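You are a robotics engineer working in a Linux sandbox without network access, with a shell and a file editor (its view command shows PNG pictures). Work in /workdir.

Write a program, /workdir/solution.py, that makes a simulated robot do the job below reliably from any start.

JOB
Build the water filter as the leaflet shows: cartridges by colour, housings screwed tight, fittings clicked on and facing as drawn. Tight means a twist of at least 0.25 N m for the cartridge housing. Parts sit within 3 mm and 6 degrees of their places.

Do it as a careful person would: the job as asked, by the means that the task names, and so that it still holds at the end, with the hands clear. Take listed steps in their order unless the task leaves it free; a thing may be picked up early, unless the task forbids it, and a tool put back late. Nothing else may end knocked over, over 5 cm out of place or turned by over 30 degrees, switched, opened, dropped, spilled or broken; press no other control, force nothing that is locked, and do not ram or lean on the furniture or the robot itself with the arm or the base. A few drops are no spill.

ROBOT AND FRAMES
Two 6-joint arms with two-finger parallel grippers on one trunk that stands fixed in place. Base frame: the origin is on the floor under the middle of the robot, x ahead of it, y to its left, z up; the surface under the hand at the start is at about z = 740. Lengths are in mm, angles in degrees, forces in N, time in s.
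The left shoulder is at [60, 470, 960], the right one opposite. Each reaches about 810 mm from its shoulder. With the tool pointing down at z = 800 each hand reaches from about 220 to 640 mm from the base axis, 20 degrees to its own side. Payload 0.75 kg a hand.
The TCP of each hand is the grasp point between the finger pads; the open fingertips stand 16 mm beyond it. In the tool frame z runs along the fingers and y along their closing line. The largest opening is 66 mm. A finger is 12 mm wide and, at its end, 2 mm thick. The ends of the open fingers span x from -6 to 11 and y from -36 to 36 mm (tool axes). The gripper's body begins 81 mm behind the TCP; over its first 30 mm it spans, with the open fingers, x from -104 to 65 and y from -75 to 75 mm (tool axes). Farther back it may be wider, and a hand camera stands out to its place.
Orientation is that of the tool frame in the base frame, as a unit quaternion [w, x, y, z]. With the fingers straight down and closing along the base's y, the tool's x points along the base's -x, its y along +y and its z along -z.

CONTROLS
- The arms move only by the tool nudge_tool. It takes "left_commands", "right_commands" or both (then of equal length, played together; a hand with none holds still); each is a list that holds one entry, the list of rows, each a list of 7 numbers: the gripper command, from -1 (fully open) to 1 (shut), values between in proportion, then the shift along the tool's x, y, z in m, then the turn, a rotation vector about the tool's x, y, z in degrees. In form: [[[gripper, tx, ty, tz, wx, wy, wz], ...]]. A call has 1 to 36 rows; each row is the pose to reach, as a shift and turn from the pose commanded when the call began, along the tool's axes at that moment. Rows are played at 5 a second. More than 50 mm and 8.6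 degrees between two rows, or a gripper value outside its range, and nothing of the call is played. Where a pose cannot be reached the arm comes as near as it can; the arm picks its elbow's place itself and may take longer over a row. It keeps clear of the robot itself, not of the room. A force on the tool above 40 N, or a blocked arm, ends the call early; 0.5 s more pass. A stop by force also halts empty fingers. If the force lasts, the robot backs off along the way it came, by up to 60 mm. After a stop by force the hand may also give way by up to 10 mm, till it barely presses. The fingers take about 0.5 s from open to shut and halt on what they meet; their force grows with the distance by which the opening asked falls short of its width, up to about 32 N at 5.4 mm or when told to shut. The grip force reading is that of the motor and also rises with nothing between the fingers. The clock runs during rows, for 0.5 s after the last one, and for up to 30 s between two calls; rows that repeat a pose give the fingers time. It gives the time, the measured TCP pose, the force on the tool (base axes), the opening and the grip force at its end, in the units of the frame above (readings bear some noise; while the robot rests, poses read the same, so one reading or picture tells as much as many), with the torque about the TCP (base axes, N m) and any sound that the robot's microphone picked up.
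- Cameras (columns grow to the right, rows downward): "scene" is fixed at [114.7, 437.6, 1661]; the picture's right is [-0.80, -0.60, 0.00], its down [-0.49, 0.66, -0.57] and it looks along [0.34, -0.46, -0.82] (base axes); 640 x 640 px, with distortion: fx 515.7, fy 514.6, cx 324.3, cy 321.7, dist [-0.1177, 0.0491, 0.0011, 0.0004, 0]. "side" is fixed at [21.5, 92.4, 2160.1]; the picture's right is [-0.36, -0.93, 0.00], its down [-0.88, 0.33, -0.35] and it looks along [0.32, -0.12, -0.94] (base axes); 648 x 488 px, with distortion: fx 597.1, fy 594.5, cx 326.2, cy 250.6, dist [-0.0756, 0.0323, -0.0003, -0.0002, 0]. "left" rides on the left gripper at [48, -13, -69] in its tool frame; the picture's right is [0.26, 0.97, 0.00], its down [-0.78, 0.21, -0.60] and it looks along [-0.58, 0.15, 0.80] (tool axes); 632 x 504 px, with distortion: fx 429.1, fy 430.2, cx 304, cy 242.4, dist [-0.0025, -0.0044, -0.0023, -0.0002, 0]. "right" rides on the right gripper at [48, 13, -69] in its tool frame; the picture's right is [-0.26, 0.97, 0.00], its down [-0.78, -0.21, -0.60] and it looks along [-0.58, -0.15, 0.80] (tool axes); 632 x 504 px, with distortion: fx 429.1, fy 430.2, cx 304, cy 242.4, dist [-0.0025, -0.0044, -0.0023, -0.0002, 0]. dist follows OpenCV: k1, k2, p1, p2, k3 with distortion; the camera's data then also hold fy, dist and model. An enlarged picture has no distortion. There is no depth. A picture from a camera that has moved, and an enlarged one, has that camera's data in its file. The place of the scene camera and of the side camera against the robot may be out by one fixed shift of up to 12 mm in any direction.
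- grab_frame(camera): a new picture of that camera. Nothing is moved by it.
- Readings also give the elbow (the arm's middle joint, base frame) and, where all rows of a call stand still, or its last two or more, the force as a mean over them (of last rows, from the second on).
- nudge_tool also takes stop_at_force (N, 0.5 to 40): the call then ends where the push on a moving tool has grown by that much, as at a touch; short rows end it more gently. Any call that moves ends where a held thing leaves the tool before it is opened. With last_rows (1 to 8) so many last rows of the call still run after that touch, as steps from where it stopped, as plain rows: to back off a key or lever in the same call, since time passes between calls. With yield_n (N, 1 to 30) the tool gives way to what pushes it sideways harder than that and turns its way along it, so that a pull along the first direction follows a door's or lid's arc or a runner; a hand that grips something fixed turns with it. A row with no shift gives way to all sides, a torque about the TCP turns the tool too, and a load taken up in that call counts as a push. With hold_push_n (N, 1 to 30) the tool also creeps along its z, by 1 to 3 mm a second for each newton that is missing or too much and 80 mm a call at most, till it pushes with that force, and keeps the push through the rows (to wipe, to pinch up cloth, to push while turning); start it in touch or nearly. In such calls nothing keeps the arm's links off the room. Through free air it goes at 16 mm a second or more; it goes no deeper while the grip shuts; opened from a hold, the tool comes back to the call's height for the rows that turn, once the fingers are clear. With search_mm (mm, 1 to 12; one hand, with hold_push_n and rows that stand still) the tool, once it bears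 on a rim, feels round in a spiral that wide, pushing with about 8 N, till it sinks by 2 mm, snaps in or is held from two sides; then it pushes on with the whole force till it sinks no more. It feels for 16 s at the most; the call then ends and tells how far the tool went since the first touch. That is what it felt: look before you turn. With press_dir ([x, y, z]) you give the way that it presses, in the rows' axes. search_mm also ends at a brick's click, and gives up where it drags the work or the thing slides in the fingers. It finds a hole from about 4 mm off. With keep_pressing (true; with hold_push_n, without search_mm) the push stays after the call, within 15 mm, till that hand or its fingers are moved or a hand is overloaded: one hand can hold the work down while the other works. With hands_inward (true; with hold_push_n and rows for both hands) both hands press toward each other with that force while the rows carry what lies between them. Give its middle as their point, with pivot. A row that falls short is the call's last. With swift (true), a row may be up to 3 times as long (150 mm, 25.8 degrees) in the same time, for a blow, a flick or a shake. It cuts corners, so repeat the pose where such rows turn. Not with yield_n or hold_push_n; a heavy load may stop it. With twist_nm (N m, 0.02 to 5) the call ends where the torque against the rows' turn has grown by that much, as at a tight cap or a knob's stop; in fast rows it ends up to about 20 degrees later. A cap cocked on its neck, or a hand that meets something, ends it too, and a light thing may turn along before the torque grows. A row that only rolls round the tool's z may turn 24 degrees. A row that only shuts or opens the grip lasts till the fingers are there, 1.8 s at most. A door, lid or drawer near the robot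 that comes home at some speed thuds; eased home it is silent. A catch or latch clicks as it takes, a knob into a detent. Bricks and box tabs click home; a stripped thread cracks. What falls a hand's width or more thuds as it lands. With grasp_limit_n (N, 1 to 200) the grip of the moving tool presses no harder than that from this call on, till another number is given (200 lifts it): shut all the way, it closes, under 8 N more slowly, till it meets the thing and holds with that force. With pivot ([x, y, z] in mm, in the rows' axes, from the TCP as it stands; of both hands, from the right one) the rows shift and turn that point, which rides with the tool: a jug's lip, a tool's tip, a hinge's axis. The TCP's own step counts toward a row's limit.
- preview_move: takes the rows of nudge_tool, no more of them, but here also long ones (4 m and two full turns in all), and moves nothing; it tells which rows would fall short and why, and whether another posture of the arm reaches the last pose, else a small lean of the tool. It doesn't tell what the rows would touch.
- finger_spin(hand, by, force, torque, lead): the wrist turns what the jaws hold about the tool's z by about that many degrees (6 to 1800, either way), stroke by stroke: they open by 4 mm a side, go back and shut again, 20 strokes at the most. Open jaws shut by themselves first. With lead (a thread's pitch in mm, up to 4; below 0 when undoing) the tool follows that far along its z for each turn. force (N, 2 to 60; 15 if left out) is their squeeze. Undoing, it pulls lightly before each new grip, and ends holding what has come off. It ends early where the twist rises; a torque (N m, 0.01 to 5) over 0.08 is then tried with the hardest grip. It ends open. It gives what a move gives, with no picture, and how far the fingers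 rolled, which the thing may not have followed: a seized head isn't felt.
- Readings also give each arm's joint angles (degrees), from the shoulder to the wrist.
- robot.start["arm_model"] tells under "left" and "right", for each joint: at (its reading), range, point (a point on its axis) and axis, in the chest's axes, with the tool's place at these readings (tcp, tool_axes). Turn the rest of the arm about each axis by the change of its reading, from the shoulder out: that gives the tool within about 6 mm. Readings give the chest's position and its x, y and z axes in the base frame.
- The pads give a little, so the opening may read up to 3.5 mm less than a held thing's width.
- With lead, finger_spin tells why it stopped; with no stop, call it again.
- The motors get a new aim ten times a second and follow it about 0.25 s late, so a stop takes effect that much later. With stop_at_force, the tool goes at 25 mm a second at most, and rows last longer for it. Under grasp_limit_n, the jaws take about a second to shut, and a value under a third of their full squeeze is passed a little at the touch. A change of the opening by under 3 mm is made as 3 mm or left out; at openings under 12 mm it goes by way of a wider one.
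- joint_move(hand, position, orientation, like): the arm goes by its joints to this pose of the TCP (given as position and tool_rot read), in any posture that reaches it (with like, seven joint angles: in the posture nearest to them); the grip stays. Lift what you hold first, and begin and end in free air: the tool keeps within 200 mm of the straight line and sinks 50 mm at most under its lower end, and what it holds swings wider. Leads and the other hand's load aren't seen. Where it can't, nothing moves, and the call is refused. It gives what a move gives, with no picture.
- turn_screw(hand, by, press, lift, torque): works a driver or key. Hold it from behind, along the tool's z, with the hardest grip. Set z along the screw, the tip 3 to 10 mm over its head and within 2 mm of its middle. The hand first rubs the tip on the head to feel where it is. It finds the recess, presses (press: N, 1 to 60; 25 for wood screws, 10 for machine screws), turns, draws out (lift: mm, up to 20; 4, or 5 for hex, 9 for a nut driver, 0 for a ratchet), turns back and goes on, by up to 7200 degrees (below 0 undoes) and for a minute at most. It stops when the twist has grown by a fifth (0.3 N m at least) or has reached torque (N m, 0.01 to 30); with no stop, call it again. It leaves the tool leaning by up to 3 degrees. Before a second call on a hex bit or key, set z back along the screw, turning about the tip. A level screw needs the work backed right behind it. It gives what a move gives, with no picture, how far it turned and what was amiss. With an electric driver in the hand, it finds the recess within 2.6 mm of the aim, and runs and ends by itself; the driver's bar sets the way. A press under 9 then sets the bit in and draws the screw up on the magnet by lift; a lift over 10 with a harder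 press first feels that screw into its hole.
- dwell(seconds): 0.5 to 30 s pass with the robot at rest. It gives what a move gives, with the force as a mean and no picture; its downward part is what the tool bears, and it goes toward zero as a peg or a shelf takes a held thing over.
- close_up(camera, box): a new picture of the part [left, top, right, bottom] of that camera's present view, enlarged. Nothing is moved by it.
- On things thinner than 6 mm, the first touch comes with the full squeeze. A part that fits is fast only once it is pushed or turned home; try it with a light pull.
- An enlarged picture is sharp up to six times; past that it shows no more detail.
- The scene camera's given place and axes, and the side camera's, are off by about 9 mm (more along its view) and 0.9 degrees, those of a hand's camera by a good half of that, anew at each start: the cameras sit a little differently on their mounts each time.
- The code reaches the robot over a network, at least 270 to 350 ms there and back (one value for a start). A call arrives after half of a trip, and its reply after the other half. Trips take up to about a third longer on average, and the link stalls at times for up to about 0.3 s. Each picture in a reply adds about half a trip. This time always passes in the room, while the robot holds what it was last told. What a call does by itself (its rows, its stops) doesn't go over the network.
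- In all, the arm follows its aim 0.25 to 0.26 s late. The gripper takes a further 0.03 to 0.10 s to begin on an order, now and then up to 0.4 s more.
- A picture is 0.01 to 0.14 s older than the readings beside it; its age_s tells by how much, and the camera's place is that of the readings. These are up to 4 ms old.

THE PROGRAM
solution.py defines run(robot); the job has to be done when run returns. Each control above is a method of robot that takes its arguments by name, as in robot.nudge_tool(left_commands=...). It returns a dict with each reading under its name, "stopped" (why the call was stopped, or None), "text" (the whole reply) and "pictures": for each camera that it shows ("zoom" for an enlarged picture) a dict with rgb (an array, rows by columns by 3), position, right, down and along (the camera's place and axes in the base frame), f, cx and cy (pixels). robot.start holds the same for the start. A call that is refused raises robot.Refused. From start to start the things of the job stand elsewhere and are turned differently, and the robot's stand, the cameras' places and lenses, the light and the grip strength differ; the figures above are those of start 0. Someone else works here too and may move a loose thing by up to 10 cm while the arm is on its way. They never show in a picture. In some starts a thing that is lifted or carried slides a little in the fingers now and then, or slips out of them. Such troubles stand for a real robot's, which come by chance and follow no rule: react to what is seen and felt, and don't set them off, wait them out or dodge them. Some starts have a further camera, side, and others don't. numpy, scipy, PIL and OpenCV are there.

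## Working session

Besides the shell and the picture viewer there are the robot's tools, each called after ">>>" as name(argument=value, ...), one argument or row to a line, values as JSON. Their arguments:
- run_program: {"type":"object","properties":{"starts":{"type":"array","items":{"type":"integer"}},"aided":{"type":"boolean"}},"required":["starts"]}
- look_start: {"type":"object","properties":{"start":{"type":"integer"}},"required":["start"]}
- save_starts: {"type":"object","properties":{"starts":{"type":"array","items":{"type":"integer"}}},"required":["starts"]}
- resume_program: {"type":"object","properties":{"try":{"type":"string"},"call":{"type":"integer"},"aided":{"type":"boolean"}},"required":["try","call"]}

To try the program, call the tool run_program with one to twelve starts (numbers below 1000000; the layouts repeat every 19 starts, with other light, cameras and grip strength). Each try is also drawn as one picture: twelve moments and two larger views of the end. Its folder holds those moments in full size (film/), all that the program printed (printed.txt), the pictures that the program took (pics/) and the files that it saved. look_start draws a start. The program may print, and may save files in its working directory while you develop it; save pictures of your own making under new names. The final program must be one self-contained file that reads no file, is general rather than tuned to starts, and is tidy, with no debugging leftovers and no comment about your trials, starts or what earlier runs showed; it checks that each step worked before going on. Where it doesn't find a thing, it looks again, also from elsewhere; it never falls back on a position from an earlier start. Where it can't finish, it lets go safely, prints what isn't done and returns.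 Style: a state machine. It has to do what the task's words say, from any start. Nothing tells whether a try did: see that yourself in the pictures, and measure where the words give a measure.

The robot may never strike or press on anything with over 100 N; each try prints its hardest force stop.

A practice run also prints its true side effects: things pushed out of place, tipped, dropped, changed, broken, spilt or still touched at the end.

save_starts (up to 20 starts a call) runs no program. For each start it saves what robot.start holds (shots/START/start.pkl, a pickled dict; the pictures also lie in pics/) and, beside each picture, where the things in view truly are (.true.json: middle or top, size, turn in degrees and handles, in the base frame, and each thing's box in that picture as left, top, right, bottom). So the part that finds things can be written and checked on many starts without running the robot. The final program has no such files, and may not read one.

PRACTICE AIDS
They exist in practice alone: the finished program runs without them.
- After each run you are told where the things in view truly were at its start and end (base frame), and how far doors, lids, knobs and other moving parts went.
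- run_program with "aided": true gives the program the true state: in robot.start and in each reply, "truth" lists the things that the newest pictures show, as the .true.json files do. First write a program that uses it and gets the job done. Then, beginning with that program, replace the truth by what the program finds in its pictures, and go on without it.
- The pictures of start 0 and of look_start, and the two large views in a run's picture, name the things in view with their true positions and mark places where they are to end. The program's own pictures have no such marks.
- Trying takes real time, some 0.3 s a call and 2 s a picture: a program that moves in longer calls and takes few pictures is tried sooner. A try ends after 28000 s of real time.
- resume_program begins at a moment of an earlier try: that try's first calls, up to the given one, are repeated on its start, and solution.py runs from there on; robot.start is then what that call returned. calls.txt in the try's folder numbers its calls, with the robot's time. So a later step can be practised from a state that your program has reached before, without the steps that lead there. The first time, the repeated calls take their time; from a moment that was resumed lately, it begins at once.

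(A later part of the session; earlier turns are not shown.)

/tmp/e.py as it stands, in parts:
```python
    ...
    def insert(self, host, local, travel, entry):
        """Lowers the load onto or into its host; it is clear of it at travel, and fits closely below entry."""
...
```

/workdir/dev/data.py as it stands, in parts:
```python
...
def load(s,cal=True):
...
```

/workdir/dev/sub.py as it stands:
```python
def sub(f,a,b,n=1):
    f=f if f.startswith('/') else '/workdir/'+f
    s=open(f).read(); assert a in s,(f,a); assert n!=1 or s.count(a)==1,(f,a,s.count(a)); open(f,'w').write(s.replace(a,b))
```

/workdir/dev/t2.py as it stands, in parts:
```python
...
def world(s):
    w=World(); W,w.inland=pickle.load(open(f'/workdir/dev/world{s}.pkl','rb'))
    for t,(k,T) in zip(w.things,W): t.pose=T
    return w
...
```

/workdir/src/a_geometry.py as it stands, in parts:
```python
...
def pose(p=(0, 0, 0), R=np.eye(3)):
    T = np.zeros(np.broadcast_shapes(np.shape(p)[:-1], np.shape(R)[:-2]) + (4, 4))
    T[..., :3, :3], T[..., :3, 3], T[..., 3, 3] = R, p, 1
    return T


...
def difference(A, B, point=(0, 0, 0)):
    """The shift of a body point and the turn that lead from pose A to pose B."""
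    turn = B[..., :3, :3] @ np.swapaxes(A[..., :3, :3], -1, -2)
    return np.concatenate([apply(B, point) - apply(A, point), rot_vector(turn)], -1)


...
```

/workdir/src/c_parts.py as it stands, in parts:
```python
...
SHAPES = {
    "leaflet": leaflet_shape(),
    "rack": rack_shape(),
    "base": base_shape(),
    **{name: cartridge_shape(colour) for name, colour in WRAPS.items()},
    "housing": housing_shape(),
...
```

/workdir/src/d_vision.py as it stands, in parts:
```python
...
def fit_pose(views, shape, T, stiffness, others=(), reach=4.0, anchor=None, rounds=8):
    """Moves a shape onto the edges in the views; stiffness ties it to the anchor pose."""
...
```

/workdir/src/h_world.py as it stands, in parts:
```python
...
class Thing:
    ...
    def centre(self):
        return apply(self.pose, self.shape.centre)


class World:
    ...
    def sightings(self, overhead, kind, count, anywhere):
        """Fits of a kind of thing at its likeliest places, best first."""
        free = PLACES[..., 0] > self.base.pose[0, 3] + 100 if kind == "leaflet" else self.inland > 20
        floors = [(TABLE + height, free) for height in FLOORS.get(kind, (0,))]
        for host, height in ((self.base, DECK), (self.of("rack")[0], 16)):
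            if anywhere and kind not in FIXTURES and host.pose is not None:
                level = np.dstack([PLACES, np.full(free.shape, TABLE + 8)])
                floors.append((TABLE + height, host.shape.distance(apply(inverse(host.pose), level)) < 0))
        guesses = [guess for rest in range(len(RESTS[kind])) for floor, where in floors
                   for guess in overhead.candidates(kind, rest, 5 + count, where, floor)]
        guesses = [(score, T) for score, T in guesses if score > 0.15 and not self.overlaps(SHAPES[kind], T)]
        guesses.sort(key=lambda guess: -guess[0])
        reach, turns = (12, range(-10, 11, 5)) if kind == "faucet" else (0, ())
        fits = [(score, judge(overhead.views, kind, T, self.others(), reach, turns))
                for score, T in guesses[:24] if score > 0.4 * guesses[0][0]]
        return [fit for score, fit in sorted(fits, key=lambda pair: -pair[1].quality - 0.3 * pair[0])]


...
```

```bash
cd /workdir && cat src/d_vision.py src/e_search.py; cat dev/h.py
```

```text
# ---------------------------------------------------------------- vision

class View:
    """A picture with the pose of its camera."""

    def __init__(self, picture):
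        self.rgb = np.ascontiguousarray(picture["rgb"], np.uint8)
        self.size = np.array(self.rgb.shape[1::-1])
        self.focal = np.array([picture["f"], picture.get("fy", picture["f"])], float)
        self.middle = np.array([picture["cx"], picture["cy"]], float)
        self.lens = np.array(picture.get("dist", np.zeros(5)), float)
        u, _, v = np.linalg.svd(np.array([picture["right"], picture["down"], picture["along"]]).T)
        self.given = pose(picture["position"], u @ v)
        self.pose = self.given
        self.screens = []
        tints = tint(self.rgb[::8, ::8]).reshape(-1, 3)
        self.wood = WOOD
        for width in (0.14, 0.08, 0.08):
            near = (norm(tints[:, :2] - self.wood[:2]) < width) & (tints[:, 2] > 4)
            self.wood = np.median(tints[near], 0) if near.mean() > 0.05 else self.wood
        self.wood = self.wood.astype(np.float32)

    @property
    def eye(self):
        return self.pose[:3, 3]

    def pixels(self, points):
        q = (points - self.eye) @ self.pose[:3, :3]
        x = q[..., :2] / np.maximum(q[..., 2:], 1e-2)
        if self.lens.any():
            k1, k2, p1, p2, k3 = self.lens
            r, a, b = np.minimum(dot(x, x), 2), x[..., 0], x[..., 1]
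            x = x * (1 + r * (k1 + r * (k2 + r * k3)))[..., None] + np.stack(
                [2 * p1 * a * b + p2 * (r + 2 * a * a), p1 * (r + 2 * b * b) + 2 * p2 * a * b], -1)
        return x * self.focal + self.middle

    def rays(self, pixels):
        x = (np.asarray(pixels, float) - self.middle) / self.focal
        x = cv2.undistortPoints(x.reshape(-1, 1, 2), np.eye(3), self.lens)[:, 0]
        return np.c_[x, np.ones(len(x))] @ self.pose[:3, :3].T

    def on_level(self, pixels, height):
        rays = self.rays(pixels)
        return self.eye + rays * (height - self.eye[2]) / np.minimum(rays[:, 2:], -1e-3)

    def scale(self, point):
        """Pixels for each mm at a point."""
        return self.focal[0] / max((point - self.eye) @ self.pose[:3, 2], 10)

    def inside(self, pixels, border=4):
        return ((pixels >= border) & (pixels < self.size - 1 - border)).all(-1)

    def hidden(self, points, others, grow=1.0):
        """Which points lie behind the other things, given as (shape, pose)."""
        hidden = np.zeros(len(points), bool)
        rays = unit(points - self.eye)
        for shape, T in [*others, *self.screens]:
            centre = apply(T, shape.centre) - self.eye
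            near = ~hidden & (norm(np.cross(rays, centre)) < shape.size + 3)
            if near.any():
                into = inverse(T)
                start = points[near] - rays[near] * (grow + 1.5)
                hidden[near] = shape.hides(apply(into, start), apply(into, self.eye), grow)
        return hidden

    def sample(self, pixels):
        pixels = pixels.astype(np.float32)
        return cv2.remap(self.rgb, pixels[..., 0], pixels[..., 1], cv2.INTER_LINEAR,
                         borderMode=cv2.BORDER_REPLICATE).astype(np.float32)

    def likeness(self, rgb, colour):
        """How well pixels match a colour, in the light or in the shade; chrome may mirror anything."""
        tints = tint(rgb) - self.wood
        match = np.maximum(likeness(tints, colour), 0.9 * likeness(tints + np.float32(Z * 0.6), colour))
        return np.maximum(match, 0.6 * (colour == COLOURS.index("chrome")))


class Outline:
    """The edge samples of a shape at a pose that a view should show."""

    def __init__(self, view, shape, T, others=()):
        points, along, outward, colours, shown = shape.edges(apply(inverse(T), view.eye))
        index = np.flatnonzero(shown)
        self.whole = max(len(index), 1)
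        points = apply(T, points[index])
        pixels = view.pixels(points)
        keep = view.inside(pixels)
        keep[keep] = ~view.hidden(points[keep], others)
        self.index = index[keep]
        self.points, self.pixels, self.colours = points[keep], pixels[keep], colours[self.index]
        along, outward = (view.pixels(self.points + 0.05 * v[self.index] @ T[:3, :3].T) - self.pixels
                          for v in (along, outward))
        normals = unit(np.c_[along[:, 1], -along[:, 0]])
        self.normals = normals * np.where(dot(outward, normals) < 0, -1, 1)[:, None]
        self.view = view

    def __len__(self):
        return len(self.index)

    def measure(self, reach, depth):
        """Offset along each normal to the likeliest edge within reach, its contrast, and how well
        the colour fits at that depth within it."""
        steps = np.arange(-reach - depth, reach + 3, dtype=float)
        line = self.pixels[:, None] + self.normals[:, None] * steps[:, None]
        along = self.normals[:, None, ::-1] * [1.5, -1.5]
        profile = sum(self.view.sample(line + k * along) for k in (-1, 0, 1)) / 3
        colour = self.view.likeness(profile[:, :2 * reach + 1], self.colours[:, None])
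        profile, steps = profile[:, depth - 2:], steps[depth:-2]
        slope = norm(profile[:, 2:] - profile[:, :-2]) * 160 / (profile[:, 1:-1].mean(2) + 40)
        before, here, after = slope[:, :-2], slope[:, 1:-1], slope[:, 2:]
        peaks = here * (here >= after) * (here > before)
        best = (np.sqrt(np.minimum(peaks, 60)) * (0.4 + colour) * np.exp(-(steps / reach) ** 2)).argmax(1)
        pick = np.arange(len(best)), best
        bend = np.minimum(before[pick] - 2 * here[pick] + after[pick], -1e-6)
        return steps[best] + np.clip((before[pick] - after[pick]) / (2 * bend), -1, 1), peaks[pick], colour[pick]

    def gradient(self, centre):
        """Pixels along each normal for each mm and degree that the shape moves."""
        base = self.pixels
        shift = np.stack([dot(self.view.pixels(self.points + 0.01 * e) - base, self.normals) / 0.01
                          for e in np.eye(3)], 1)
        return np.hstack([shift, np.radians(np.cross(self.points - centre, shift))])


class Fit:
    """A fitted pose, the share of edges that agree with it, and its information matrix."""

    def __init__(self, T, quality=0.0, seen=0.0, information=np.zeros((6, 6))):
        self.pose, self.quality, self.seen, self.information = T, quality, seen, information


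def fit_pose(views, shape, T, stiffness, others=(), reach=4.0, anchor=None, rounds=8):
    """Moves a shape onto the edges in the views; stiffness ties it to the anchor pose."""
    anchor = T if anchor is None else anchor
    stiffness = np.diag(stiffness) if np.ndim(stiffness) == 1 else stiffness
    fit = Fit(T)
    for share in np.minimum(np.geomspace(1.4, 0.15, rounds), 1):
        centre = apply(T, shape.centre)
        rows, whole = [], 0
        for view in views:
            outline = Outline(view, shape, T, others)
            whole += outline.whole
            if len(outline):
                scale = view.scale(centre)
                span = int(np.clip(reach * share * scale, 3, 30))
                fine = max(1.0, 0.3 * scale)
                tolerances = np.tile([max(span / 4, 0.8 * fine), fine], (len(outline), 1))
                rows.append(np.c_[outline.gradient(centre), *outline.measure(span, int(2.5 + 0.6 * scale)), tolerances])
        if sum(map(len, rows)) < 10:
            return Fit(T)
        rows = np.vstack(rows)
        J, (offset, contrast, colour, spread, fine) = rows[:, :6], rows[:, 6:].T
        pull = stiffness @ difference(T, anchor, shape.centre)
        step = np.zeros(6)
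        for _ in range(4):
            weight = np.minimum(contrast / 20, 1) * (0.3 + 0.7 * colour) / 4 / (spread ** 2 + (offset - J @ step) ** 2)
            information = J.T @ (J * weight[:, None])
            step = np.linalg.solve(information + stiffness + 1e-3 * np.eye(6), J.T @ (weight * offset) + pull)
        T = moved(T, step, centre)
        agree = (abs(offset - J @ step) < 1.2 * fine) & (contrast > 6)
        fit = Fit(T, (agree * (0.4 + 0.6 * colour)).mean(), len(rows) / whole, information)
    return fit


class Evidence:
    """Maps of a shrunk view of where it has edges of each direction."""

    def __init__(self, view, zoom):
        self.view, self.zoom = view, zoom
        image = cv2.resize(view.rgb.astype(np.float32), None, fx=self.zoom, fy=self.zoom, interpolation=cv2.INTER_AREA)
        image = cv2.GaussianBlur(image, (0, 0), 0.6)
        self.height, self.width = image.shape[:2]
        gx, gy = (cv2.Sobel(image, cv2.CV_32F, *order) / 4 for order in ((1, 0), (0, 1)))
        xx, xy, yy = dot(gx, gx), dot(gx, gy), dot(gy, gy)
        strength = np.minimum(np.sqrt(xx + yy) * 160 / (image.mean(2) + 40) / 30, 1)
        direction = np.arctan2(2 * xy, xx - yy)
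        disc = cv2.getStructuringElement(cv2.MORPH_ELLIPSE, (5, 5))
        maps = [strength * np.maximum(np.cos(direction - k * np.pi / 6), 0) ** 3 for k in range(12)]
        self.edges = np.stack([cv2.dilate(np.uint8(m * 255), disc) for m in maps])

    def scores(self, shape, T, shifts, others=()):
        """How well the shape fits at pose T after each of the level shifts."""
        outline = Outline(self.view, shape, T, others)
        if len(outline) < 12:
            return np.zeros(len(shifts))
        pick = np.unique(np.linspace(0, len(outline) - 1, 90).astype(int))
        pixels, normals = outline.pixels[pick], outline.normals[pick]
        rates = np.stack([self.view.pixels(outline.points[pick] + e) - pixels for e in (X, Y)])
        at = ((pixels + np.tensordot(shifts, rates, 1) + 0.5) * self.zoom).astype(int)
        column, row = np.clip(at[..., 0], 0, self.width - 1), np.clip(at[..., 1], 0, self.height - 1)
        direction = np.round(heading(normals) / 15).astype(int) % 12
        return self.edges[direction, row, column].mean(1) / 255 * np.sqrt(len(outline) / outline.whole)


evidence = lru_cache(24)(Evidence)


def grid(reach, spacing):
    steps = np.arange(-round(reach / spacing), round(reach / spacing) + 1) * spacing
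    return np.stack(np.meshgrid(steps, steps), -1).reshape(-1, 2).astype(float)


def turned(T, degrees, point=(0, 0, 0)):
    """Pose T turned about the vertical through a point of its body."""
    return moved(T, np.r_[0, 0, 0, 0, 0, degrees], apply(T, point))


def search(views, shape, T, reach, turns=(0,), others=(), count=3):
    """The likeliest poses of a shape, shifted level and turned from T, best first."""
    scales = [view.scale(apply(T, shape.centre)) for view in views]
    maps = [evidence(view, 0.7 ** max(0, round(np.log(1.1 / scale) / np.log(0.7)))) for view, scale in zip(views, scales)]
    shifts = grid(reach, 2.5)
    poses = [turned(T, degrees, shape.centre) for degrees in turns]
    scores = np.array([sum(m.scores(shape, P, shifts, others) for m in maps) for P in poses])
    found = []
    for _ in range(count):
        turn, shift = np.unravel_index(scores.argmax(), scores.shape)
        found.append((scores[turn, shift], shifted(poses[turn], np.r_[shifts[shift], 0])))
        scores[:, norm(shifts - shifts[shift]) < 8] = -1
    return found


CELL = 4.0
CORNER = np.array([160.0, -840.0])
PLACES = np.moveaxis(np.indices((190, 420)), 0, -1) * CELL + CORNER


def cells(points, split=1):
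    """Indices into maps over the table, whose cells may be split."""
    return tuple(np.clip(((points[..., i] - CORNER[i]) * (split / CELL) + 0.5).astype(int), 0, PLACES.shape[i] * split - 1)
                 for i in (0, 1))


class Overhead:
    """Maps over the table of the colours that some views show at each height."""

    def __init__(self, views):
        self.views, self.tints, self.masks, self.weights, self.shown, self.maps = views, [], [], [], {}, {}
        for view in views:
            small = cv2.resize(view.rgb, None, fx=0.5, fy=0.5, interpolation=cv2.INTER_AREA)
            self.tints.append(tint(small) - view.wood)
            self.masks.append(np.full(small.shape[:2], 255, np.uint8))
            for shape, T in view.screens:
                self.blank(view, self.masks[-1], shape, T)
            rays = np.dstack([PLACES, np.full(PLACES.shape[:2], TABLE + 20)]) - view.eye
            ahead = dot(unit(rays), view.pose[:3, 2]) > 0.2
            self.weights.append(np.float32(ahead * np.minimum(-rays[..., 2] / norm(rays) / 0.8, 1) ** 3 / 255))

    @staticmethod
    def blank(view, mask, shape, T):
        for solid in shape.solids:
            points = apply(T, solid.points)
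            points = points[(points - view.eye) @ view.pose[:3, 2] > 5]
            if len(points):
                outline = cv2.convexHull(np.clip(view.pixels(points) / 2, -9999, 9999).astype(np.int32))
                cv2.fillConvexPoly(mask, outline, 0)
                cv2.polylines(mask, [outline], True, 0, 3)

    def explain(self, shape, T):
        """Leaves out the pixels of a thing that is known."""
        self.maps.clear()
        for view, mask in zip(self.views, self.masks):
            self.blank(view, mask, shape, T)

    def level(self, colour, height):
        """The share of the views that show the colour at each place of a level."""
        if colour not in self.shown:
            self.shown[colour] = [(likeness(tints, colour) * 255).astype(np.uint8) for tints in self.tints]
        if (colour, height) not in self.maps:
            votes, count = 0.0, 0.25
            for view, shown, mask, weight in zip(self.views, self.shown[colour], self.masks, self.weights):
                (fx, fy), (cx, cy) = view.focal / 2, view.middle / 2 - 0.25
                axes = np.c_[Y * CELL, X * CELL, np.r_[CORNER, height] - view.eye]
                warp = np.array([[fx, 0, cx], [0, fy, cy], [0, 0, 1]]) @ view.pose[:3, :3].T @ axes
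                shown, mask = (cv2.warpPerspective(image, warp, weight.shape[::-1], flags=cv2.WARP_INVERSE_MAP | 1)
                               for image in (shown & mask, mask))
                votes, count = votes + shown * weight, count + mask * weight
            self.maps[colour, height] = votes / count
        return self.maps[colour, height]

    def table(self, on_it):
        """How far each place lies within the table top that bears a given point."""
        wood = np.uint8(self.level(COLOURS.index("wood"), TABLE) > 0.72)
        wood = cv2.morphologyEx(wood, cv2.MORPH_OPEN, np.ones((5, 5)))
        _, labels = cv2.connectedComponents(wood)
        near = labels[(norm(PLACES - on_it[:2]) < 420) & (labels > 0)]
        top = np.isin(labels, near).astype(np.uint8)
        cv2.fillConvexPoly(top, cv2.convexHull(cv2.findNonZero(top)), 1)
        return cv2.distanceTransform(np.pad(top, 1), cv2.DIST_L2, 5)[1:-1, 1:-1] * CELL

    def candidates(self, kind, rest, count, free=True, floor=TABLE):
        """The likeliest poses of a thing that rests in a given way, as (score, pose)."""
        points, colours, weights = probes(kind, rest)
        plain = kind in ROUND and abs(RESTS[kind][rest][2, 2]) > 0.99
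        yaws = np.arange(0, 360, 360 if plain else np.clip(350 // SHAPES[kind].size, 3, 15))
        size, pad = PLACES.shape[:2], int(norm(points[:, :2]).max() / CELL) + 2
        keys = list(zip(colours, (np.round((points[:, 2] + floor - TABLE) / 8) * 8 + TABLE)))
        levels = {key: np.pad(self.level(*key), pad) for key in set(keys)}
        scores = np.zeros((len(yaws), *size), np.float32)
        for score, yaw in zip(scores, yaws):
            offsets = np.round(points @ about(2, yaw).T / CELL).astype(int) + pad
            for (i, j, _), key, weight in zip(offsets, keys, weights):
                score += levels[key][i:i + size[0], j:j + size[1]] * weight
        scores *= free
        found, reach = [], int(min(0.6 * SHAPES[kind].size, 40) / CELL) + 1
        for _ in range(count):
            turn, i, j = np.unravel_index(scores.argmax(), scores.shape)
            found.append((scores[turn, i, j],
                          pose(np.r_[PLACES[i, j], floor], about(2, yaws[turn])) @ RESTS[kind][rest]))
            scores[abs(wrap(yaws - yaws[turn])) < 70, max(i - reach, 0):i + reach, max(j - reach, 0):j + reach] = 0
        return found


@lru_cache(None)
def probes(kind, rest):
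    """Points on a resting thing that should show their colour, and beside it that should not."""
    shape, T = SHAPES[kind], RESTS[kind][rest]
    chance = np.random.default_rng(0)
    marks = shape.marks[shape.marks[:, 3] > COLOURS.index("wood")]
    marks = marks[~shape.hides(marks[:, :3], apply(inverse(T), Z * 1e4), -3.5)]
    shares = {colour: np.sqrt((marks[:, 3] == colour).sum()) for colour in set(marks[:, 3])}
    rows = []
    for colour, share in shares.items():
        share /= sum(shares.values())
        points = apply(T, chance.permutation(marks[marks[:, 3] == colour, :3])[:int(3 + 30 * share)])
        rows += [(*point, colour, share / len(points)) for point in points]
    rows = np.array(rows)
    beside = np.repeat(rows, 24, 0)
    beside[:, :3] += about(2, chance.uniform(0, 360, len(beside)))[..., 0] * chance.uniform(8, 30, (len(beside), 1))
    column = np.stack([np.c_[beside[:, :2], np.full(len(beside), z)] for z in np.linspace(0, rows[:, 2].max(), 12)])
    gap = shape.distance(apply(inverse(T), column)).min(0)
    beside = chance.permutation(beside[(gap > 5) & (gap < 14)])[:24]
    beside[:, 4] = -0.8 / max(len(beside), 1)
    rows = np.vstack([rows, beside])
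    return rows[:, :3], rows[:, 3].astype(int), rows[:, 4].astype(np.float32)


# ---- dev harness
import pickle, os, time, json, sys, traceback
np.set_printoptions(precision=1,suppress=True,linewidth=220,legacy='1.25')
CFG=json.load(open('/workdir/dev/cfg.json')); CFG.update(CFG.get(os.getcwd().split('start')[-1],{}))
LOGF=open('log.txt','a'); DEV={'n':0,'t':0,'p':0,'last':None}
def log(*a): print(f"{DEV['n']:4d} {DEV['t']:5.0f}",*a,file=LOGF,flush=True)
def overlay(v,items,name,others=()):
    im=v.rgb.copy()
    for (sh,T),col in zip(items,((255,0,255),(0,255,255),(255,255,0))):
        for u in Outline(v,sh,T,others).pixels: cv2.circle(im,(int(u[0]*16),int(u[1]*16)),14,col,-1,cv2.LINE_AA,4)
    cv2.imwrite(f"p{DEV['n']:04d}{name}.jpg",im[...,::-1],[cv2.IMWRITE_JPEG_QUALITY,88])
class Counted:
    def __init__(s,robot): s.r=robot; s.start=robot.start; s.Refused=robot.Refused
    def __getattr__(s,k):
        def f(**a):
            r=getattr(s.r,k)(**a); DEV['n']+=1; DEV['t']=r.get('time',DEV['t'])
            if 'truth' in r and r['truth']: DEV['truth']=r['truth']
            if 'left_position' in r:
                DEV['last']=r
                extra=[l[:200] for l in r['text'].split('\n') if (not l.startswith(('left','right','time','chest','truth','stop')) or 'reach' in l) and l.strip()]
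                if k=='nudge_tool' and (extra or r['stopped']): log('   !!',r['stopped'] or '',*extra)
            return r
        return f
def snapshot(job):
    w=job.worker; W=job.world
    return dict(n=DEV['n'],t=DEV['t'],arms=[{k:v for k,v in a.__dict__.items() if k!='rig'} for a in w.arms],arm=w.arms.index(w.arm),
        cams={k:dict(rgb=v.rgb,f=v.focal[0],fy=v.focal[1],cx=v.middle[0],cy=v.middle[1],dist=v.lens,position=v.eye,right=v.pose[:3,0],down=v.pose[:3,1],along=v.pose[:3,2]) for k,v in w.rig.cameras.items() if k in HANDS} if not DEV.get('cams') else DEV['cams'],
        things=[(t.pose,t.travel,(t.seat.kind,t.seat.local) if t.seat else None) for t in W.things],inland=W.inland,base0=DEV.get('base0'),kinds=[s.kind for s in job.seats],last=getattr(job,'last_place',None))
def restore(robot,d):
    job=Job.__new__(Job); w=Worker.__new__(Worker); rig=Rig.__new__(Rig); rig.robot=robot; rig.cameras={k:View(p) for k,p in d['cams'].items()}; rig.arms={}
    for a in d['arms']:
        arm=rig.arms[a['hand']]=Arm.__new__(Arm); arm.__dict__=dict({'doubt':3.0},**a,rig=rig)
    R=Rig; globals()['Rig']=lambda robot: rig
    job.__init__(robot); globals()['Rig']=R
    job.worker.arm=job.worker.arms[d['arm']]; W=job.world; W.inland=d['inland']; DEV.update(n=d['n'],t=d['t'],base0=d['base0']); job.last_place=d['last']
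    job.seats=leaflet(d['base0'])
    for t,(P,tr,k) in zip(W.things,d['things']):
        t.pose,t.travel=P,tr
        if k is not None: t.seat=min((s for s in job.seats if s.kind==k[0]),key=lambda s:norm(s.local[:3,3]-k[1][:3,3])); t.seat.thing=t
    return job
def patch(cls,name):
    def deco(f):
        old=getattr(cls,name)
        def new(self,*a,**k): return f(old,self,*a,**k)
        new.__name__=name; setattr(cls,name,new)
    return deco
_best=best; _fit=fit_pose; _judge=judge; LAST={}
def fit_pose(*a,**k):
    f=_fit(*a,**k); LAST.setdefault('fits',[]).append(f); return f
def judge(*a,**k):
    f=_judge(*a,**k); LAST.setdefault('judged',[]).append(f); return f
def top(key):
    fs=LAST.pop(key,[]); return (_best(fs),len(fs)) if fs else (Fit(np.eye(4)),0)
FR=[]; LOOKS=[]
@patch(Arm,'send')
def _(old,s,aims,**o):
    a0,q0=s.aim.copy(),s.q.copy(); ok=False
    try: old(s,aims,**o); ok=True
    finally: FR.append((s.hand,DEV['n'],DEV['t'],a0,np.array(aims),q0,s.q.copy(),ok,s.force,s.torque))
@patch(Arm,'look')
def _(old,s,*a):
    LAST.clear(); LAST['view']=v=old(s,*a); w=DEV.get('worker')
    if w and w.world.surveyed: LOOKS.append(dict(n=DEV['n'],hand=s.hand,pose=v.pose,tool=s.tool,width=s.width,jpg=cv2.imencode('.jpg',v.rgb[...,::-1],[cv2.IMWRITE_JPEG_QUALITY,97])[1],focal=v.focal,middle=v.middle,lens=v.lens,things=[(t.kind,t.pose) for t in w.world.things],load=(w.load.kind,w.load_pose) if w.load else None))
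    return v
@patch(Worker,'observe')
def _(old,s,thing,T):
    try: return old(s,thing,T)
    finally:
        f,n=top('judged'); log(f'  observe {thing.kind} q{f.quality:.2f} s{f.seen:.2f} n{n}',difference(T,f.pose,thing.shape.centre)); overlay(LAST['view'],[(thing.shape,f.pose)],'obs_'+thing.kind)
@patch(Worker,'regard_load')
def _(old,s,view):
    P=s.load_pose; LAST.pop('fits',0)
    try: return old(s,view)
    finally:
        f,n=top('fits'); log(f'  load {s.load.kind} q{f.quality:.2f} s{f.seen:.2f} n{n}',difference(P,f.pose),'w',s.arm.width); overlay(view,[(s.load.shape,f.pose)],'look_'+s.load.kind)
@patch(Worker,'regard_host')
def _(old,s,view,host):
    P=host.pose; LAST.pop('fits',0)
    try: return old(s,view,host)
    finally:
        f,n=top('fits'); log(f'  host {host.kind} q{f.quality:.2f} s{f.seen:.2f} n{n}',difference(P,f.pose))
        if s.load: overlay(view,[(s.load.shape,s.load_pose),(host.shape,f.pose)],'look_'+s.load.kind,s.world.others(host)+[(s.load.shape,s.load_pose)])
@patch(Worker,'line_up')
def _(old,s,host,local):
    T=old(s,host,local); log('  rel',difference(T,s.load_pose)); return T
@patch(Worker,'bring')
def _(old,s,T,shift,*a):
    n=DEV['n']; old(s,T,shift,*a); log('  bring',shift,'miss',difference(shifted(T,shift),s.load_pose),'n',DEV['n']-n)
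@patch(Worker,'lower')
def _(old,s,T,h,force=0.0):
    try: old(s,T,h,force)
    finally: log(f'  lower {h:.1f} F{force}',difference(T,s.load_pose),'F',s.arm.force,'w',s.arm.width)
@patch(Arm,'jaws')
def _(old,s,w,*a,**k):
    T=s.tool; old(s,w,*a,**k); log(f'  jaws {w} -> {s.width}',difference(T,s.tool,TIP)[:3])
@patch(Worker,'push_home')
def _(old,s,T,F):
    r=old(s,T,F)
    if CFG.get('probe'):
        a=s.arm; a.relax(); H=a.tool; c=s.load_pose[:3,3]
        for d in (8,-8,0):
            a.glide(moved(H,np.r_[0,0,0,0,0,d],c),free=False); log('   twist',d,difference(H,a.tool)[3:],a.torque*100); s.regard_load(a.look())
        a.glide(H,push=Z*5); log('   pull',difference(H,a.tool)[:3],a.force); a.glide(H,free=False)
    return r
@patch(Worker,'turn')
def _(old,s,tools,*a):
    r=old(s,tools,*a); log('  turn',r,f'{s.twist():.2f}',s.arm.force,'at',norm(rot_vector(inverse(tools)@s.arm.tool)).argmin(),'of',len(tools),'lean',angle(tools[0,:3,2],-Z).round(),s.arm.tool[:3,3]-tools[0,:3,3]); return r
@patch(Worker,'poise_seal')
def _(old,s,local):
    n=DEV['n']; old(s,local); log('  poised',difference(s.world.base.pose@local,s.load_pose),DEV['n']-n,s.arm.force)
@patch(Job,'check')
def _(old,s):
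    try: return old(s)
    finally:
        f,n=top('fits'); T=s.seat.pose(s.world.base.pose); log(f'  check {s.thing.kind} q{f.quality:.2f} s{f.seen:.2f}',difference(T,f.pose)); overlay(LAST['view'],[(s.thing.shape,f.pose)],'chk_'+s.thing.kind,s.world.others(s.thing))
@patch(Job,'pick')
def _(old,s):
    t=s.transfer; log(f"TRANSFER {s.thing.kind} {t.arm.hand} from",s.thing.centre.round(),f'tilt {angle(s.thing.pose[:3,2],Z):.0f} lean {angle((t.source@t.hold)[:3,2],-Z):.0f} w {t.width} ->','SEAT' if t.places is s.goal else 'STAND' if t.places.host else 'table',t.poses[0,:3,3].round(),f'tilt {angle(t.poses[0,:3,2],Z):.0f} lean {angle((t.poses[0]@t.hold)[:3,2],-Z):.0f} cost {t.cost:.1f}')
    return old(s)
@patch(Job,'survey')
def _(old,s):
    r=old(s); DEV['base0']=s.world.base.pose
    log('found',[(t.kind,None if t.pose is None else t.centre.round().tolist()) for t in s.world.things]); [log(a.hand,a.errors) for a in s.worker.arms]; return r
def run(robot):
    robot=Counted(robot); log(os.getcwd())
    if CFG.get('resume'):
        job=restore(robot,pickle.load(open(CFG['resume'],'rb'))); job.survey=job.choose
    else: job=Job(robot)
    DEV['worker']=job.worker
    for name in [n for n in 'survey search choose pick carry set_down mount tighten check recover finish press release'.split() if hasattr(job,n)]:
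        def wrapped(f=getattr(job,name),name=name):
            if name=='choose':
                if CFG.get('kinds'): job.seats=[s for s in job.seats if s.kind in CFG['kinds'] or s.thing]
                pickle.dump(snapshot(job),open(f"c{DEV['n']:04d}.pkl",'wb'))
                if sum(bool(s.thing) for s in job.seats)>=CFG.get('seats',99) or DEV.get('mis',0)>=CFG.get('mishaps',99): return None
            t0=time.process_time()
            if name in ('search','recover','press'): log(name.upper())
            try: return f()
            except Mishap as m: log('MISHAP',name,m); DEV['mis']=DEV.get('mis',0)+1; raise
            finally:
                if time.process_time()-t0>5: log('  cpu',name,round(time.process_time()-t0))
        setattr(job,name,wrapped)
    if CFG.get('resume'): job.survey=job.choose
    try: job.run()
    except Exception: log(traceback.format_exc()); print(traceback.format_exc()[-300:])
    pickle.dump(FR,open('fr.pkl','wb')); pickle.dump(LOOKS,open('looks.pkl','wb'))
    log('END seated',sum(bool(s.thing) for s in job.seats),'mishaps',DEV.get('mis',0)); print('seated',sum(bool(s.thing) for s in job.seats),'of',len(job.seats),'calls',DEV['n'])
```

```bash
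cd /workdir && cat dev/t2.py dev/par.sh dev/data.py dev/lg.sh dev/lk.py && python3 - <<'E'
import sys; sys.path.insert(0,'dev')
from sub import sub
sub('src/h_world.py','''        return [fit for score, fit in sorted(fits, key=lambda pair: -pair[1].quality - 0.3 * pair[0])]''','''        fits.sort(key=lambda pair: -pair[1].quality - 0.3 * pair[0] - 0.08 * (pair[1].pose[2, 2] > 0.99))
        return [fit for _, fit in fits]''')
E
time dev/par.sh t2.py 32 33 34 35 36 37 38 43 46 47 2>&1 | tail -60
```

```text
from data import *
NAME={'seal':'housing seal','plug':'plug','strainer':'strainer','collar':'collar','housing':'cartridge housing','sediment':'sediment','carbon':'carbon','resin':'resin'}
def world(s):
    w=World(); W,w.inland=pickle.load(open(f'/workdir/dev/world{s}.pkl','rb'))
    for t,(k,T) in zip(w.things,W): t.pose=T
    return w
if __name__=='__main__':
  for s in map(int,sys.argv[1:]):
    scene,views,arms,truth,base=load(s); t0=time.time(); w=World(); w.base.pose=base; M=base@inverse(truebase(truth))
    w.find(views); txt=[]
    for t in w.things[1:]:
        if t.pose is None: txt.append(t.kind.upper()+' MISSING'); continue
        tp=[apply(M,u['centre']) for u in truth if t.kind in NAME and NAME[t.kind] in u['name']]; f=judge(views,t.kind,t.pose,w.others(t))
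        txt.append(f"{t.kind[:4]} {f.quality*100:.0f}"+(f"e{min(norm((t.centre-p)[:2]) for p in tp):.0f}" if tp else '')+('' if t.pose[2,2]>.99 else f'/{angle(t.pose[:3,2],Z):.0f}')+(' FACEUP' if t.kind=='gauge' and t.pose[2,1]<0 else ''))
    print(s,round(time.time()-t0),', '.join(txt)); pickle.dump(([(t.kind,t.pose) for t in w.things],w.inland),open(f'world{s}.pkl','wb'))
    t0=time.time(); ter=Terrain(w); cv2.imwrite(f'../v/o{s}.png',np.uint8(np.clip((ter.maps[0]-TABLE)*2+cv2.resize(np.uint8(w.inland>0),None,fx=2,fy=2)*40,0,255))[::-1,::-1])
  print('terrain',time.time()-t0)
#!/bin/bash
# par.sh script.py a b c .. : splits the arguments over two processes
cd /workdir/dev; export OMP_NUM_THREADS=1 OPENBLAS_NUM_THREADS=1; s=$1; shift; n=$(( ($#+1)/2 ))
python3 $s ${@:1:$n} > /tmp/a 2>&1 & python3 $s ${@:$((n+1))} > /tmp/b 2>&1; wait; cat /tmp/a /tmp/b
from core import *
import json
DS=[32,33,34,35,36,37,38,43,46,47]
def pic(f): return dict(json.load(open(f[:-3]+'json')),rgb=cv2.imread(f)[...,::-1])
def load(s,cal=True):
    d=f'/workdir/runs/022_start{s}'; out,truth=pickle.load(open(d+'/shots.pkl','rb')); fs=sorted(glob.glob(d+'/pics/*.png')); fs=[f for f in fs if '000_' not in f]
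    arms={}; views=[]
    for (h,tag,n,q,mount),f in zip(out,fs):
        v=View(pic(f)); v.tag=tag
        if h=='scene': scene=v; continue
        if h not in arms: a=arms[h]=Arm.__new__(Arm); a.hand,a.mount,a.errors=h,mount,np.zeros(18)
        v.arm,v.q=arms[h],q; v.pose=v.arm.camera_at(q); v.screens=[(fingers_shape(66),v.arm.tool_at(q))]; views.append(v)
    base=None
    if cal:
        E,base=pickle.load(open(f'/workdir/dev/cal{s}.pkl','rb'))
        for h in HANDS: arms[h].errors=E[h]
        for v in views: v.pose=v.arm.camera_at(v.q); v.screens=[(fingers_shape(66),v.arm.tool_at(v.q))]
    return scene,views,arms,truth,base
def truebase(tr): t=tr[0]; return pose([*t['centre'][:2],TABLE],about(2,t['yaw']))
def crop(v,c,R,items=(),k=3,others=()):
    big=View(dict(rgb=cv2.resize(v.rgb,None,fx=k,fy=k,interpolation=cv2.INTER_CUBIC),f=v.focal[0]*k,fy=v.focal[1]*k,cx=(v.middle[0]+.5)*k-.5,cy=(v.middle[1]+.5)*k-.5,dist=v.lens,position=v.eye,right=v.pose[:3,0],down=v.pose[:3,1],along=v.pose[:3,2])); big.screens=v.screens
    im=draw(big,items,r=1.2,others=others); u=big.pixels(c).astype(int); r=int(R*big.scale(c)); return np.pad(im,((r,r),(r,r),(0,0)))[u[1]:u[1]+2*r,u[0]:u[0]+2*r]
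def sheet(ims,cols,w,f='/workdir/v/m.png'):
    ims=[cv2.resize(i,(w,int(w*ims[0].shape[0]/ims[0].shape[1])),interpolation=cv2.INTER_AREA) for i in ims]; ims+=[ims[0]*0]*(-len(ims)%cols)
    cv2.imwrite(f,np.vstack([np.hstack(ims[i:i+cols]) for i in range(0,len(ims),cols)])[...,::-1])
def seeing(views,c): return sorted([v for v in views if v.inside(v.pixels(c),30) and not v.hidden(c[None],[])[0]],key=lambda v:-v.scale(c))
#!/bin/bash
# lg.sh RUN FROM TO [grep -v pattern]
awk -v a=$2 -v b=$3 '$1>=a && $1<=b' /workdir/runs/$1*/log.txt | sed 's/  */ /g;s/\[ /[/g;s/ \]/]/g;s/-0\. /0 /g;s/-0\.\]/0]/g' | grep -v "${4:-cpu}" | cut -d' ' -f2,4- | cut -c1-210
from core import *
def looks(run):
    out={}
    for L in pickle.load(open(glob.glob(f'/workdir/runs/{run}*/looks.pkl')[0],'rb')):
        T=L['pose']; v=View(dict(rgb=cv2.imdecode(L['jpg'],1)[...,::-1],f=L['focal'][0],fy=L['focal'][1],cx=L['middle'][0],cy=L['middle'][1],dist=L['lens'],position=T[:3,3],right=T[:3,0],down=T[:3,1],along=T[:3,2]))
        v.screens=[(fingers_shape(round(L['width'])),L['tool'])]; v.L=L; out[L['n']]=v
    return out
def ckpt(run,n):
    d=pickle.load(open(glob.glob(f'/workdir/runs/{run}*/c{n:04d}.pkl')[0],'rb')); arms={}
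    for a in d['arms']:
        arm=arms[a['hand']]=Arm.__new__(Arm); arm.__dict__=dict(a)
    W=World(); W.inland=d['inland']; seats=leaflet(d['base0'])
    for t,(P,tr,k) in zip(W.things,d['things']):
        t.pose,t.travel=P,tr
        if k is not None: t.seat=min((s for s in seats if s.kind==k[0]),key=lambda s:norm(s.local[:3,3]-k[1][:3,3])); t.seat.thing=t
    return arms,W,seats
def touching(run,c,n):
    arms,W,_=ckpt(run,c)
    for h,k,t,a0,aims,q0,q,ok,F,M in pickle.load(open(glob.glob(f'/workdir/runs/{run}*/fr.pkl')[0],'rb')):
        if k==n:
            T=arms[h].tool_at(q); P=np.vstack([s.surface(4.) for s in hand_shape(h,60).solids]); Q=apply(T,P); print('tcp',T[:3,3],'z',T[:3,2],'x',T[:3,0])
            print('table',(Q[:,2].min()-TABLE).round(1),P[Q[:,2].argmin()])
            for th in W.known():
                d=th.shape.distance(apply(inverse(th.pose),Q))
                if d.min()<25: print(th.kind,d.min().round(1),'tool pt',P[d.argmin()].round(),'world',Q[d.argmin()].round())
            return T,W
32 28 leaf 93, rack 95, seal 94e3, seal 97e4, seal 97e3, hous 75e4/90, hous 78e3/90, hous 81e3, plug 91e2, plug 88e2, plug 96e3, cap 88, gaug 84/96, stra 91e1, resi 77e2, carb 72e2, sedi 79e2, elbo 86/91, fauc 71/96, stan 79, coll 81e3, coll 86e3
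33 27 leaf 91, rack 96, seal 93e1, seal 92e1, seal 92e1, hous 70e1/91, hous 80e2/90, hous 76e1, plug 86e1, plug 90e2, plug 92e1, cap 80, gaug 78/97, stra 66e0, resi 73e1, carb 78e1, sedi 76e0, elbo 86/91, fauc 66/97, stan 89, coll 77e0, coll 86e2
34 28 leaf 87, rack 97, seal 90e4, seal 96e2, seal 97e2, hous 84e2/90, hous 86e2, hous 81e1, plug 88e3, plug 91e3, plug 93e3, cap 94, gaug 78/97, stra 90e1, resi 76e3, carb 83e2, sedi 75e3, elbo 81/89, fauc 69/96, stan 92, coll 87e2, coll 83e1
35 30 leaf 94, rack 97, seal 93e0, seal 93e1, seal 96e0, hous 79e1/91, hous 79e0/90, hous 81e0, plug 85e0, plug 88e1, plug 93e1, cap 82, gaug 90/96, stra 82e1, resi 78e0, carb 83e0, sedi 81e1, elbo 87/89, fauc 74/96, stan 90, coll 84e1, coll 85e1
36 28 leaf 84, rack 94, seal 96e1, seal 97e1, seal 96e1, hous 79e1/90, hous 83e0/90, hous 75e1, plug 78e0, plug 84e1, plug 81e1, cap 79, gaug 73/97, stra 89e0, resi 70e1, carb 79e1, sedi 80e0, elbo 76/89, fauc 68/97, stan 88, coll 83e1, coll 89e0
terrain 0.04470539093017578
37 28 leaf 72, rack 81, seal 76e1, seal 63e3, seal 93e2, hous 81e0/90, hous 80e0/90, hous 75e1, plug 64e1, plug 73e1, plug 72e2, cap 42/89, gaug 80/96, stra 64e5/67, resi 56e10, carb 76e1, sedi 74e1, elbo 67/88, fauc 76/93, stan 82, coll 84e0, coll 85e1
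38 29 leaf 95, rack 97, seal 94e3, seal 95e4, seal 97e4, hous 84e2/91, hous 80e3/90, hous 80e2, plug 87e4, plug 94e1, plug 96e1, cap 88, gaug 79/96, stra 64e4/72, resi 74e3, carb 79e1, sedi 82e1, elbo 81/89, fauc 74/96, stan 91, coll 87e3, coll 85e0
43 28 leaf 95, rack 97, seal 96e3, seal 96e3, seal 92e3, hous 79e2/90, hous 84e2, hous 83e2, plug 90e4, plug 82e4, plug 89e1, cap 89, gaug 87/97, stra 91e2, resi 72e4, carb 82e2, sedi 76e4, elbo 89, fauc 72/97, stan 86, coll 82e1, coll 84e3
46 26 leaf 91, rack 95, seal 92e0, seal 93e0, seal 96e0, hous 78e1/91, hous 82e1/89, hous 81e0, plug 86e1, plug 87e0, plug 92e0, cap 78, gaug 73/97, stra 81e0, resi 68e1, carb 72e0, sedi 68e0, elbo 87/89, fauc 66/96, stan 82, coll 73e0, coll 85e1
47 29 leaf 95, rack 94, seal 91e3, seal 94e3, seal 95e2, hous 83e3/91, hous 76e2, hous 84e1, plug 87e2, plug 88e1, plug 87e2, cap 92, gaug 88/96, stra 75e3, resi 77e2, carb 77e2, sedi 81e3, elbo 87/90, fauc 75/93, stan 75, coll 84e2, coll 87e1
terrain 0.04541921615600586
real	2m24.470s
user	4m44.982s
sys	0m0.722s
```

```bash
cd /workdir && grep found runs/0{25,33}_start37/log.txt | cut -c1-1500; cd dev; cat > /tmp/q.py <<'E'
import sys; sys.path.insert(0,'/workdir/dev')
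from t2 import *
w=world(37); print([(t.kind,t.centre.round().tolist()) for t in w.things])
scene,views,arms,truth,base=load(37)
for h in arms: print(h,arms[h].errors.round(1))
for v in views:
    f=fit_pose([v],SHAPES['base'],base,np.full(6,0.02)); print(v.arm.hand,v.tag,round(f.quality,2),round(f.seen,2),difference(base,f.pose).round(1))
E
python3 /tmp/q.py; cat t3.py; ls -la cal37.pkl cal36.pkl
```

```text
runs/025_start37/log.txt:  69   161 found [('base', [478.0, 10.0, 770.0]), ('leaflet', [784.0, -42.0, 875.0]), ('rack', [501.0, 328.0, 752.0]), ('seal', [524.0, 396.0, 767.0]), ('seal', [525.0, 328.0, 766.0]), ('seal', [525.0, 260.0, 766.0]), ('housing', [622.0, -428.0, 767.0]), ('housing', [624.0, -240.0, 768.0]), ('housing', [538.0, -252.0, 796.0]), ('plug', [294.0, 212.0, 750.0]), ('plug', [370.0, 54.0, 750.0]), ('plug', [608.0, 289.0, 749.0]), ('cap', [625.0, -18.0, 753.0]), ('gauge', [322.0, -274.0, 750.0]), ('strainer', [592.0, 362.0, 750.0]), ('resin', [373.0, 300.0, 783.0]), ('carbon', [357.0, 230.0, 783.0]), ('sediment', [290.0, 114.0, 783.0]), ('elbow', [608.0, 105.0, 753.0]), ('faucet', None), ('stand', [426.0, -346.0, 754.0]), ('collar', [358.0, -446.0, 745.0]), ('collar', [427.0, -226.0, 744.0])]
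runs/033_start37/log.txt:  69   159 found [('base', [478.0, 10.0, 770.0]), ('leaflet', [781.0, -42.0, 873.0]), ('rack', [501.0, 328.0, 752.0]), ('seal', [524.0, 328.0, 766.0]), ('seal', [525.0, 260.0, 766.0]), ('seal', [523.0, 396.0, 767.0]), ('housing', [623.0, -428.0, 766.0]), ('housing', [624.0, -240.0, 767.0]), ('housing', [539.0, -253.0, 796.0]), ('plug', [295.0, 212.0, 750.0]), ('plug', [371.0, 54.0, 750.0]), ('plug', [608.0, 290.0, 749.0]), ('cap', [626.0, -18.0, 753.0]), ('gauge', [323.0, -274.0, 751.0]), ('strainer', [593.0, 363.0, 748.0]), ('resin', [373.0, 300.0, 783.0]), ('carbon', [356.0, 230.0, 782.0]), ('sediment', [290.0, 114.0, 783.0]), ('elbow', [608.0, 106.0, 753.0]), ('faucet', None), ('stand', [426.0, -346.0, 754.0]), ('collar', [357.0, -446.0, 744.0]), ('collar', [428.0, -226.0, 744.0])]
[('base', [481.0, 7.0, 770.0]), ('leaflet', [783.0, -47.0, 877.0]), ('rack', [506.0, 325.0, 750.0]), ('seal', [530.0, 256.0, 765.0]), ('seal', [527.0, 395.0, 766.0]), ('seal', [530.0, 325.0, 765.0]), ('housing', [625.0, -244.0, 768.0]), ('housing', [622.0, -432.0, 768.0]), ('housing', [540.0, -256.0, 795.0]), ('plug', [374.0, 51.0, 749.0]), ('plug', [612.0, 285.0, 748.0]), ('plug', [300.0, 209.0, 750.0]), ('cap', [629.0, -22.0, 753.0]), ('gauge', [324.0, -277.0, 751.0]), ('strainer', [598.0, 365.0, 749.0]), ('resin', [376.0, 306.0, 783.0]), ('carbon', [362.0, 227.0, 782.0]), ('sediment', [294.0, 113.0, 783.0]), ('elbow', [611.0, 101.0, 752.0]), ('faucet', [413.0, -447.0, 753.0]), ('stand', [428.0, -349.0, 754.0]), ('collar', [358.0, -449.0, 744.0]), ('collar', [429.0, -229.0, 745.0])]
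left [ 0.4  1.3 -1.4 -3.1  2.1  0.7  7.7  3.5 -4.8 -0.1 -0.3 -0.1 -0.2 -0.1  3.4  0.2  0.2 -0. ]
right [-0.6 -0.  -0.3  2.5 -0.2  0.8 -1.2 -0.7  5.4 -0.1 -0.5  0.1  0.2  0.1 -0.4  0.3  0.3 -0. ]
left survey 0.0 0.0 [0. 0. 0. 0. 0. 0.]
left survey 0.0 0.0 [0. 0. 0. 0. 0. 0.]
left survey 0.0 0.0 [0. 0. 0. 0. 0. 0.]
left survey 0.0 0.0 [0. 0. 0. 0. 0. 0.]
left survey 0.49 0.16 [-2.3 -7.3 -0.7 -4.1  2.1  0.6]
left survey 0.96 0.56 [-0.7  0.9  1.8  0.2  0.1 -0.1]
left survey 0.98 0.53 [-0.5 -0.  -1.5  0.1 -0.2  0. ]
left survey 0.93 0.47 [ 0.7 -0.5  0.  -0.3 -0.2 -0. ]
left cal 0.86 0.77 [ 0.2 -0.4 -1.1 -0.4  0.1 -0.1]
left cal 0.93 0.6 [-0.3 -0.  -1.9  0.3  0.2 -0.1]
left cal 0.16 0.61 [ 2.8  3.6 -1.8  2.6  1.2  1.2]
left cal 0.95 0.6 [-1.3  0.9 -1.8  0.1  0.1  0.2]
left cal 0.91 0.61 [ 0.  -0.1  1.3 -0.4 -0.3  0.2]
left cal 0.91 0.61 [ 0.6 -0.2  1.1  0.2 -0.1  0. ]
left cal 0.26 0.54 [-2.5 -2.8  0.7 -1.2  1.6  0.4]
left cal 0.89 0.55 [ 2.1 -1.3 -0.9  0.1 -0.4  0. ]
right survey 0.0 0.0 [0. 0. 0. 0. 0. 0.]
right survey 0.0 0.0 [0. 0. 0. 0. 0. 0.]
right survey 0.0 0.0 [0. 0. 0. 0. 0. 0.]
right survey 0.0 0.0 [0. 0. 0. 0. 0. 0.]
right survey 0.99 0.16 [ 2.1  2.6 -0.8  0.8 -1.1 -0.4]
right survey 0.88 0.64 [ 0.9  0.5 -1.3  0.  -0.5  0. ]
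right survey 0.59 0.75 [ 0.7  0.  -0.5 -0.1 -0.3 -0.1]
right survey 0.96 0.68 [ 1.   1.4 -1.8  0.1 -0.5  0.1]
right cal 0.68 0.82 [ 0.5  0.3 -1.3  0.1 -0.5 -0. ]
right cal 0.19 0.92 [ 0.4  0.1 -0.9 -0.7 -0.8 -0.1]
right cal 0.9 0.83 [-0.1 -0.2  0.2  0.1 -0.1  0. ]
right cal 0.49 0.37 [ 0.1  0.5 -0.4 -0.6 -0.1  0.1]
right cal 0.9 0.72 [ 0.2 -0.4  0.1 -0.1 -0.   0. ]
right cal 0.91 0.54 [ 0.1  0.   0.1 -0.2 -0.2 -0. ]
right cal 0.96 0.77 [ 0.1 -0.2  1.  -0.   0.3 -0. ]
right cal 0.89 0.79 [-0.5 -1.6  1.4 -0.4  0.2 -0. ]
from data import *
for s in map(int,sys.argv[1:]):
    scene,views,arms,truth,base=load(s); W=pickle.load(open(f'world{s}.pkl','rb')); w=World(); t0=time.time()
    for t,(k,T) in zip(w.things,W): t.pose=T if k not in('faucet','stand','collar') else None
    for k in w.find(views,[t for t in w.things if t.pose is None]):
        if k=='faucet': print(s,k,' | '.join(f"{f.score:.2f}/{f.quality:.2f}/{f.seen:.1f}@{apply(f.pose,SHAPES[k].centre).round()}" for f in w.fits[:4]),round(time.time()-t0))
    T=w.of('faucet')[0].pose; print('   missing',[t.kind for t in w.things if t.pose is None])
    pickle.dump([(t.kind,t.pose) for t in w.things],open(f'world{s}.pkl','wb'))
    if T is not None: c=apply(T,SHAPES['faucet'].centre); v=max(seeing(views,c),key=lambda v:len(Outline(v,SHAPES['faucet'],T))*v.scale(c)**.3); cv2.imwrite(f'../v/f{s}.png',crop(v,c,95,[(SHAPES['faucet'],T)])[...,::-1])
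-rw-r--r-- 1 agent agent 647 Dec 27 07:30 cal36.pkl
-rw-r--r-- 1 agent agent 647 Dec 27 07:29 cal37.pkl
```

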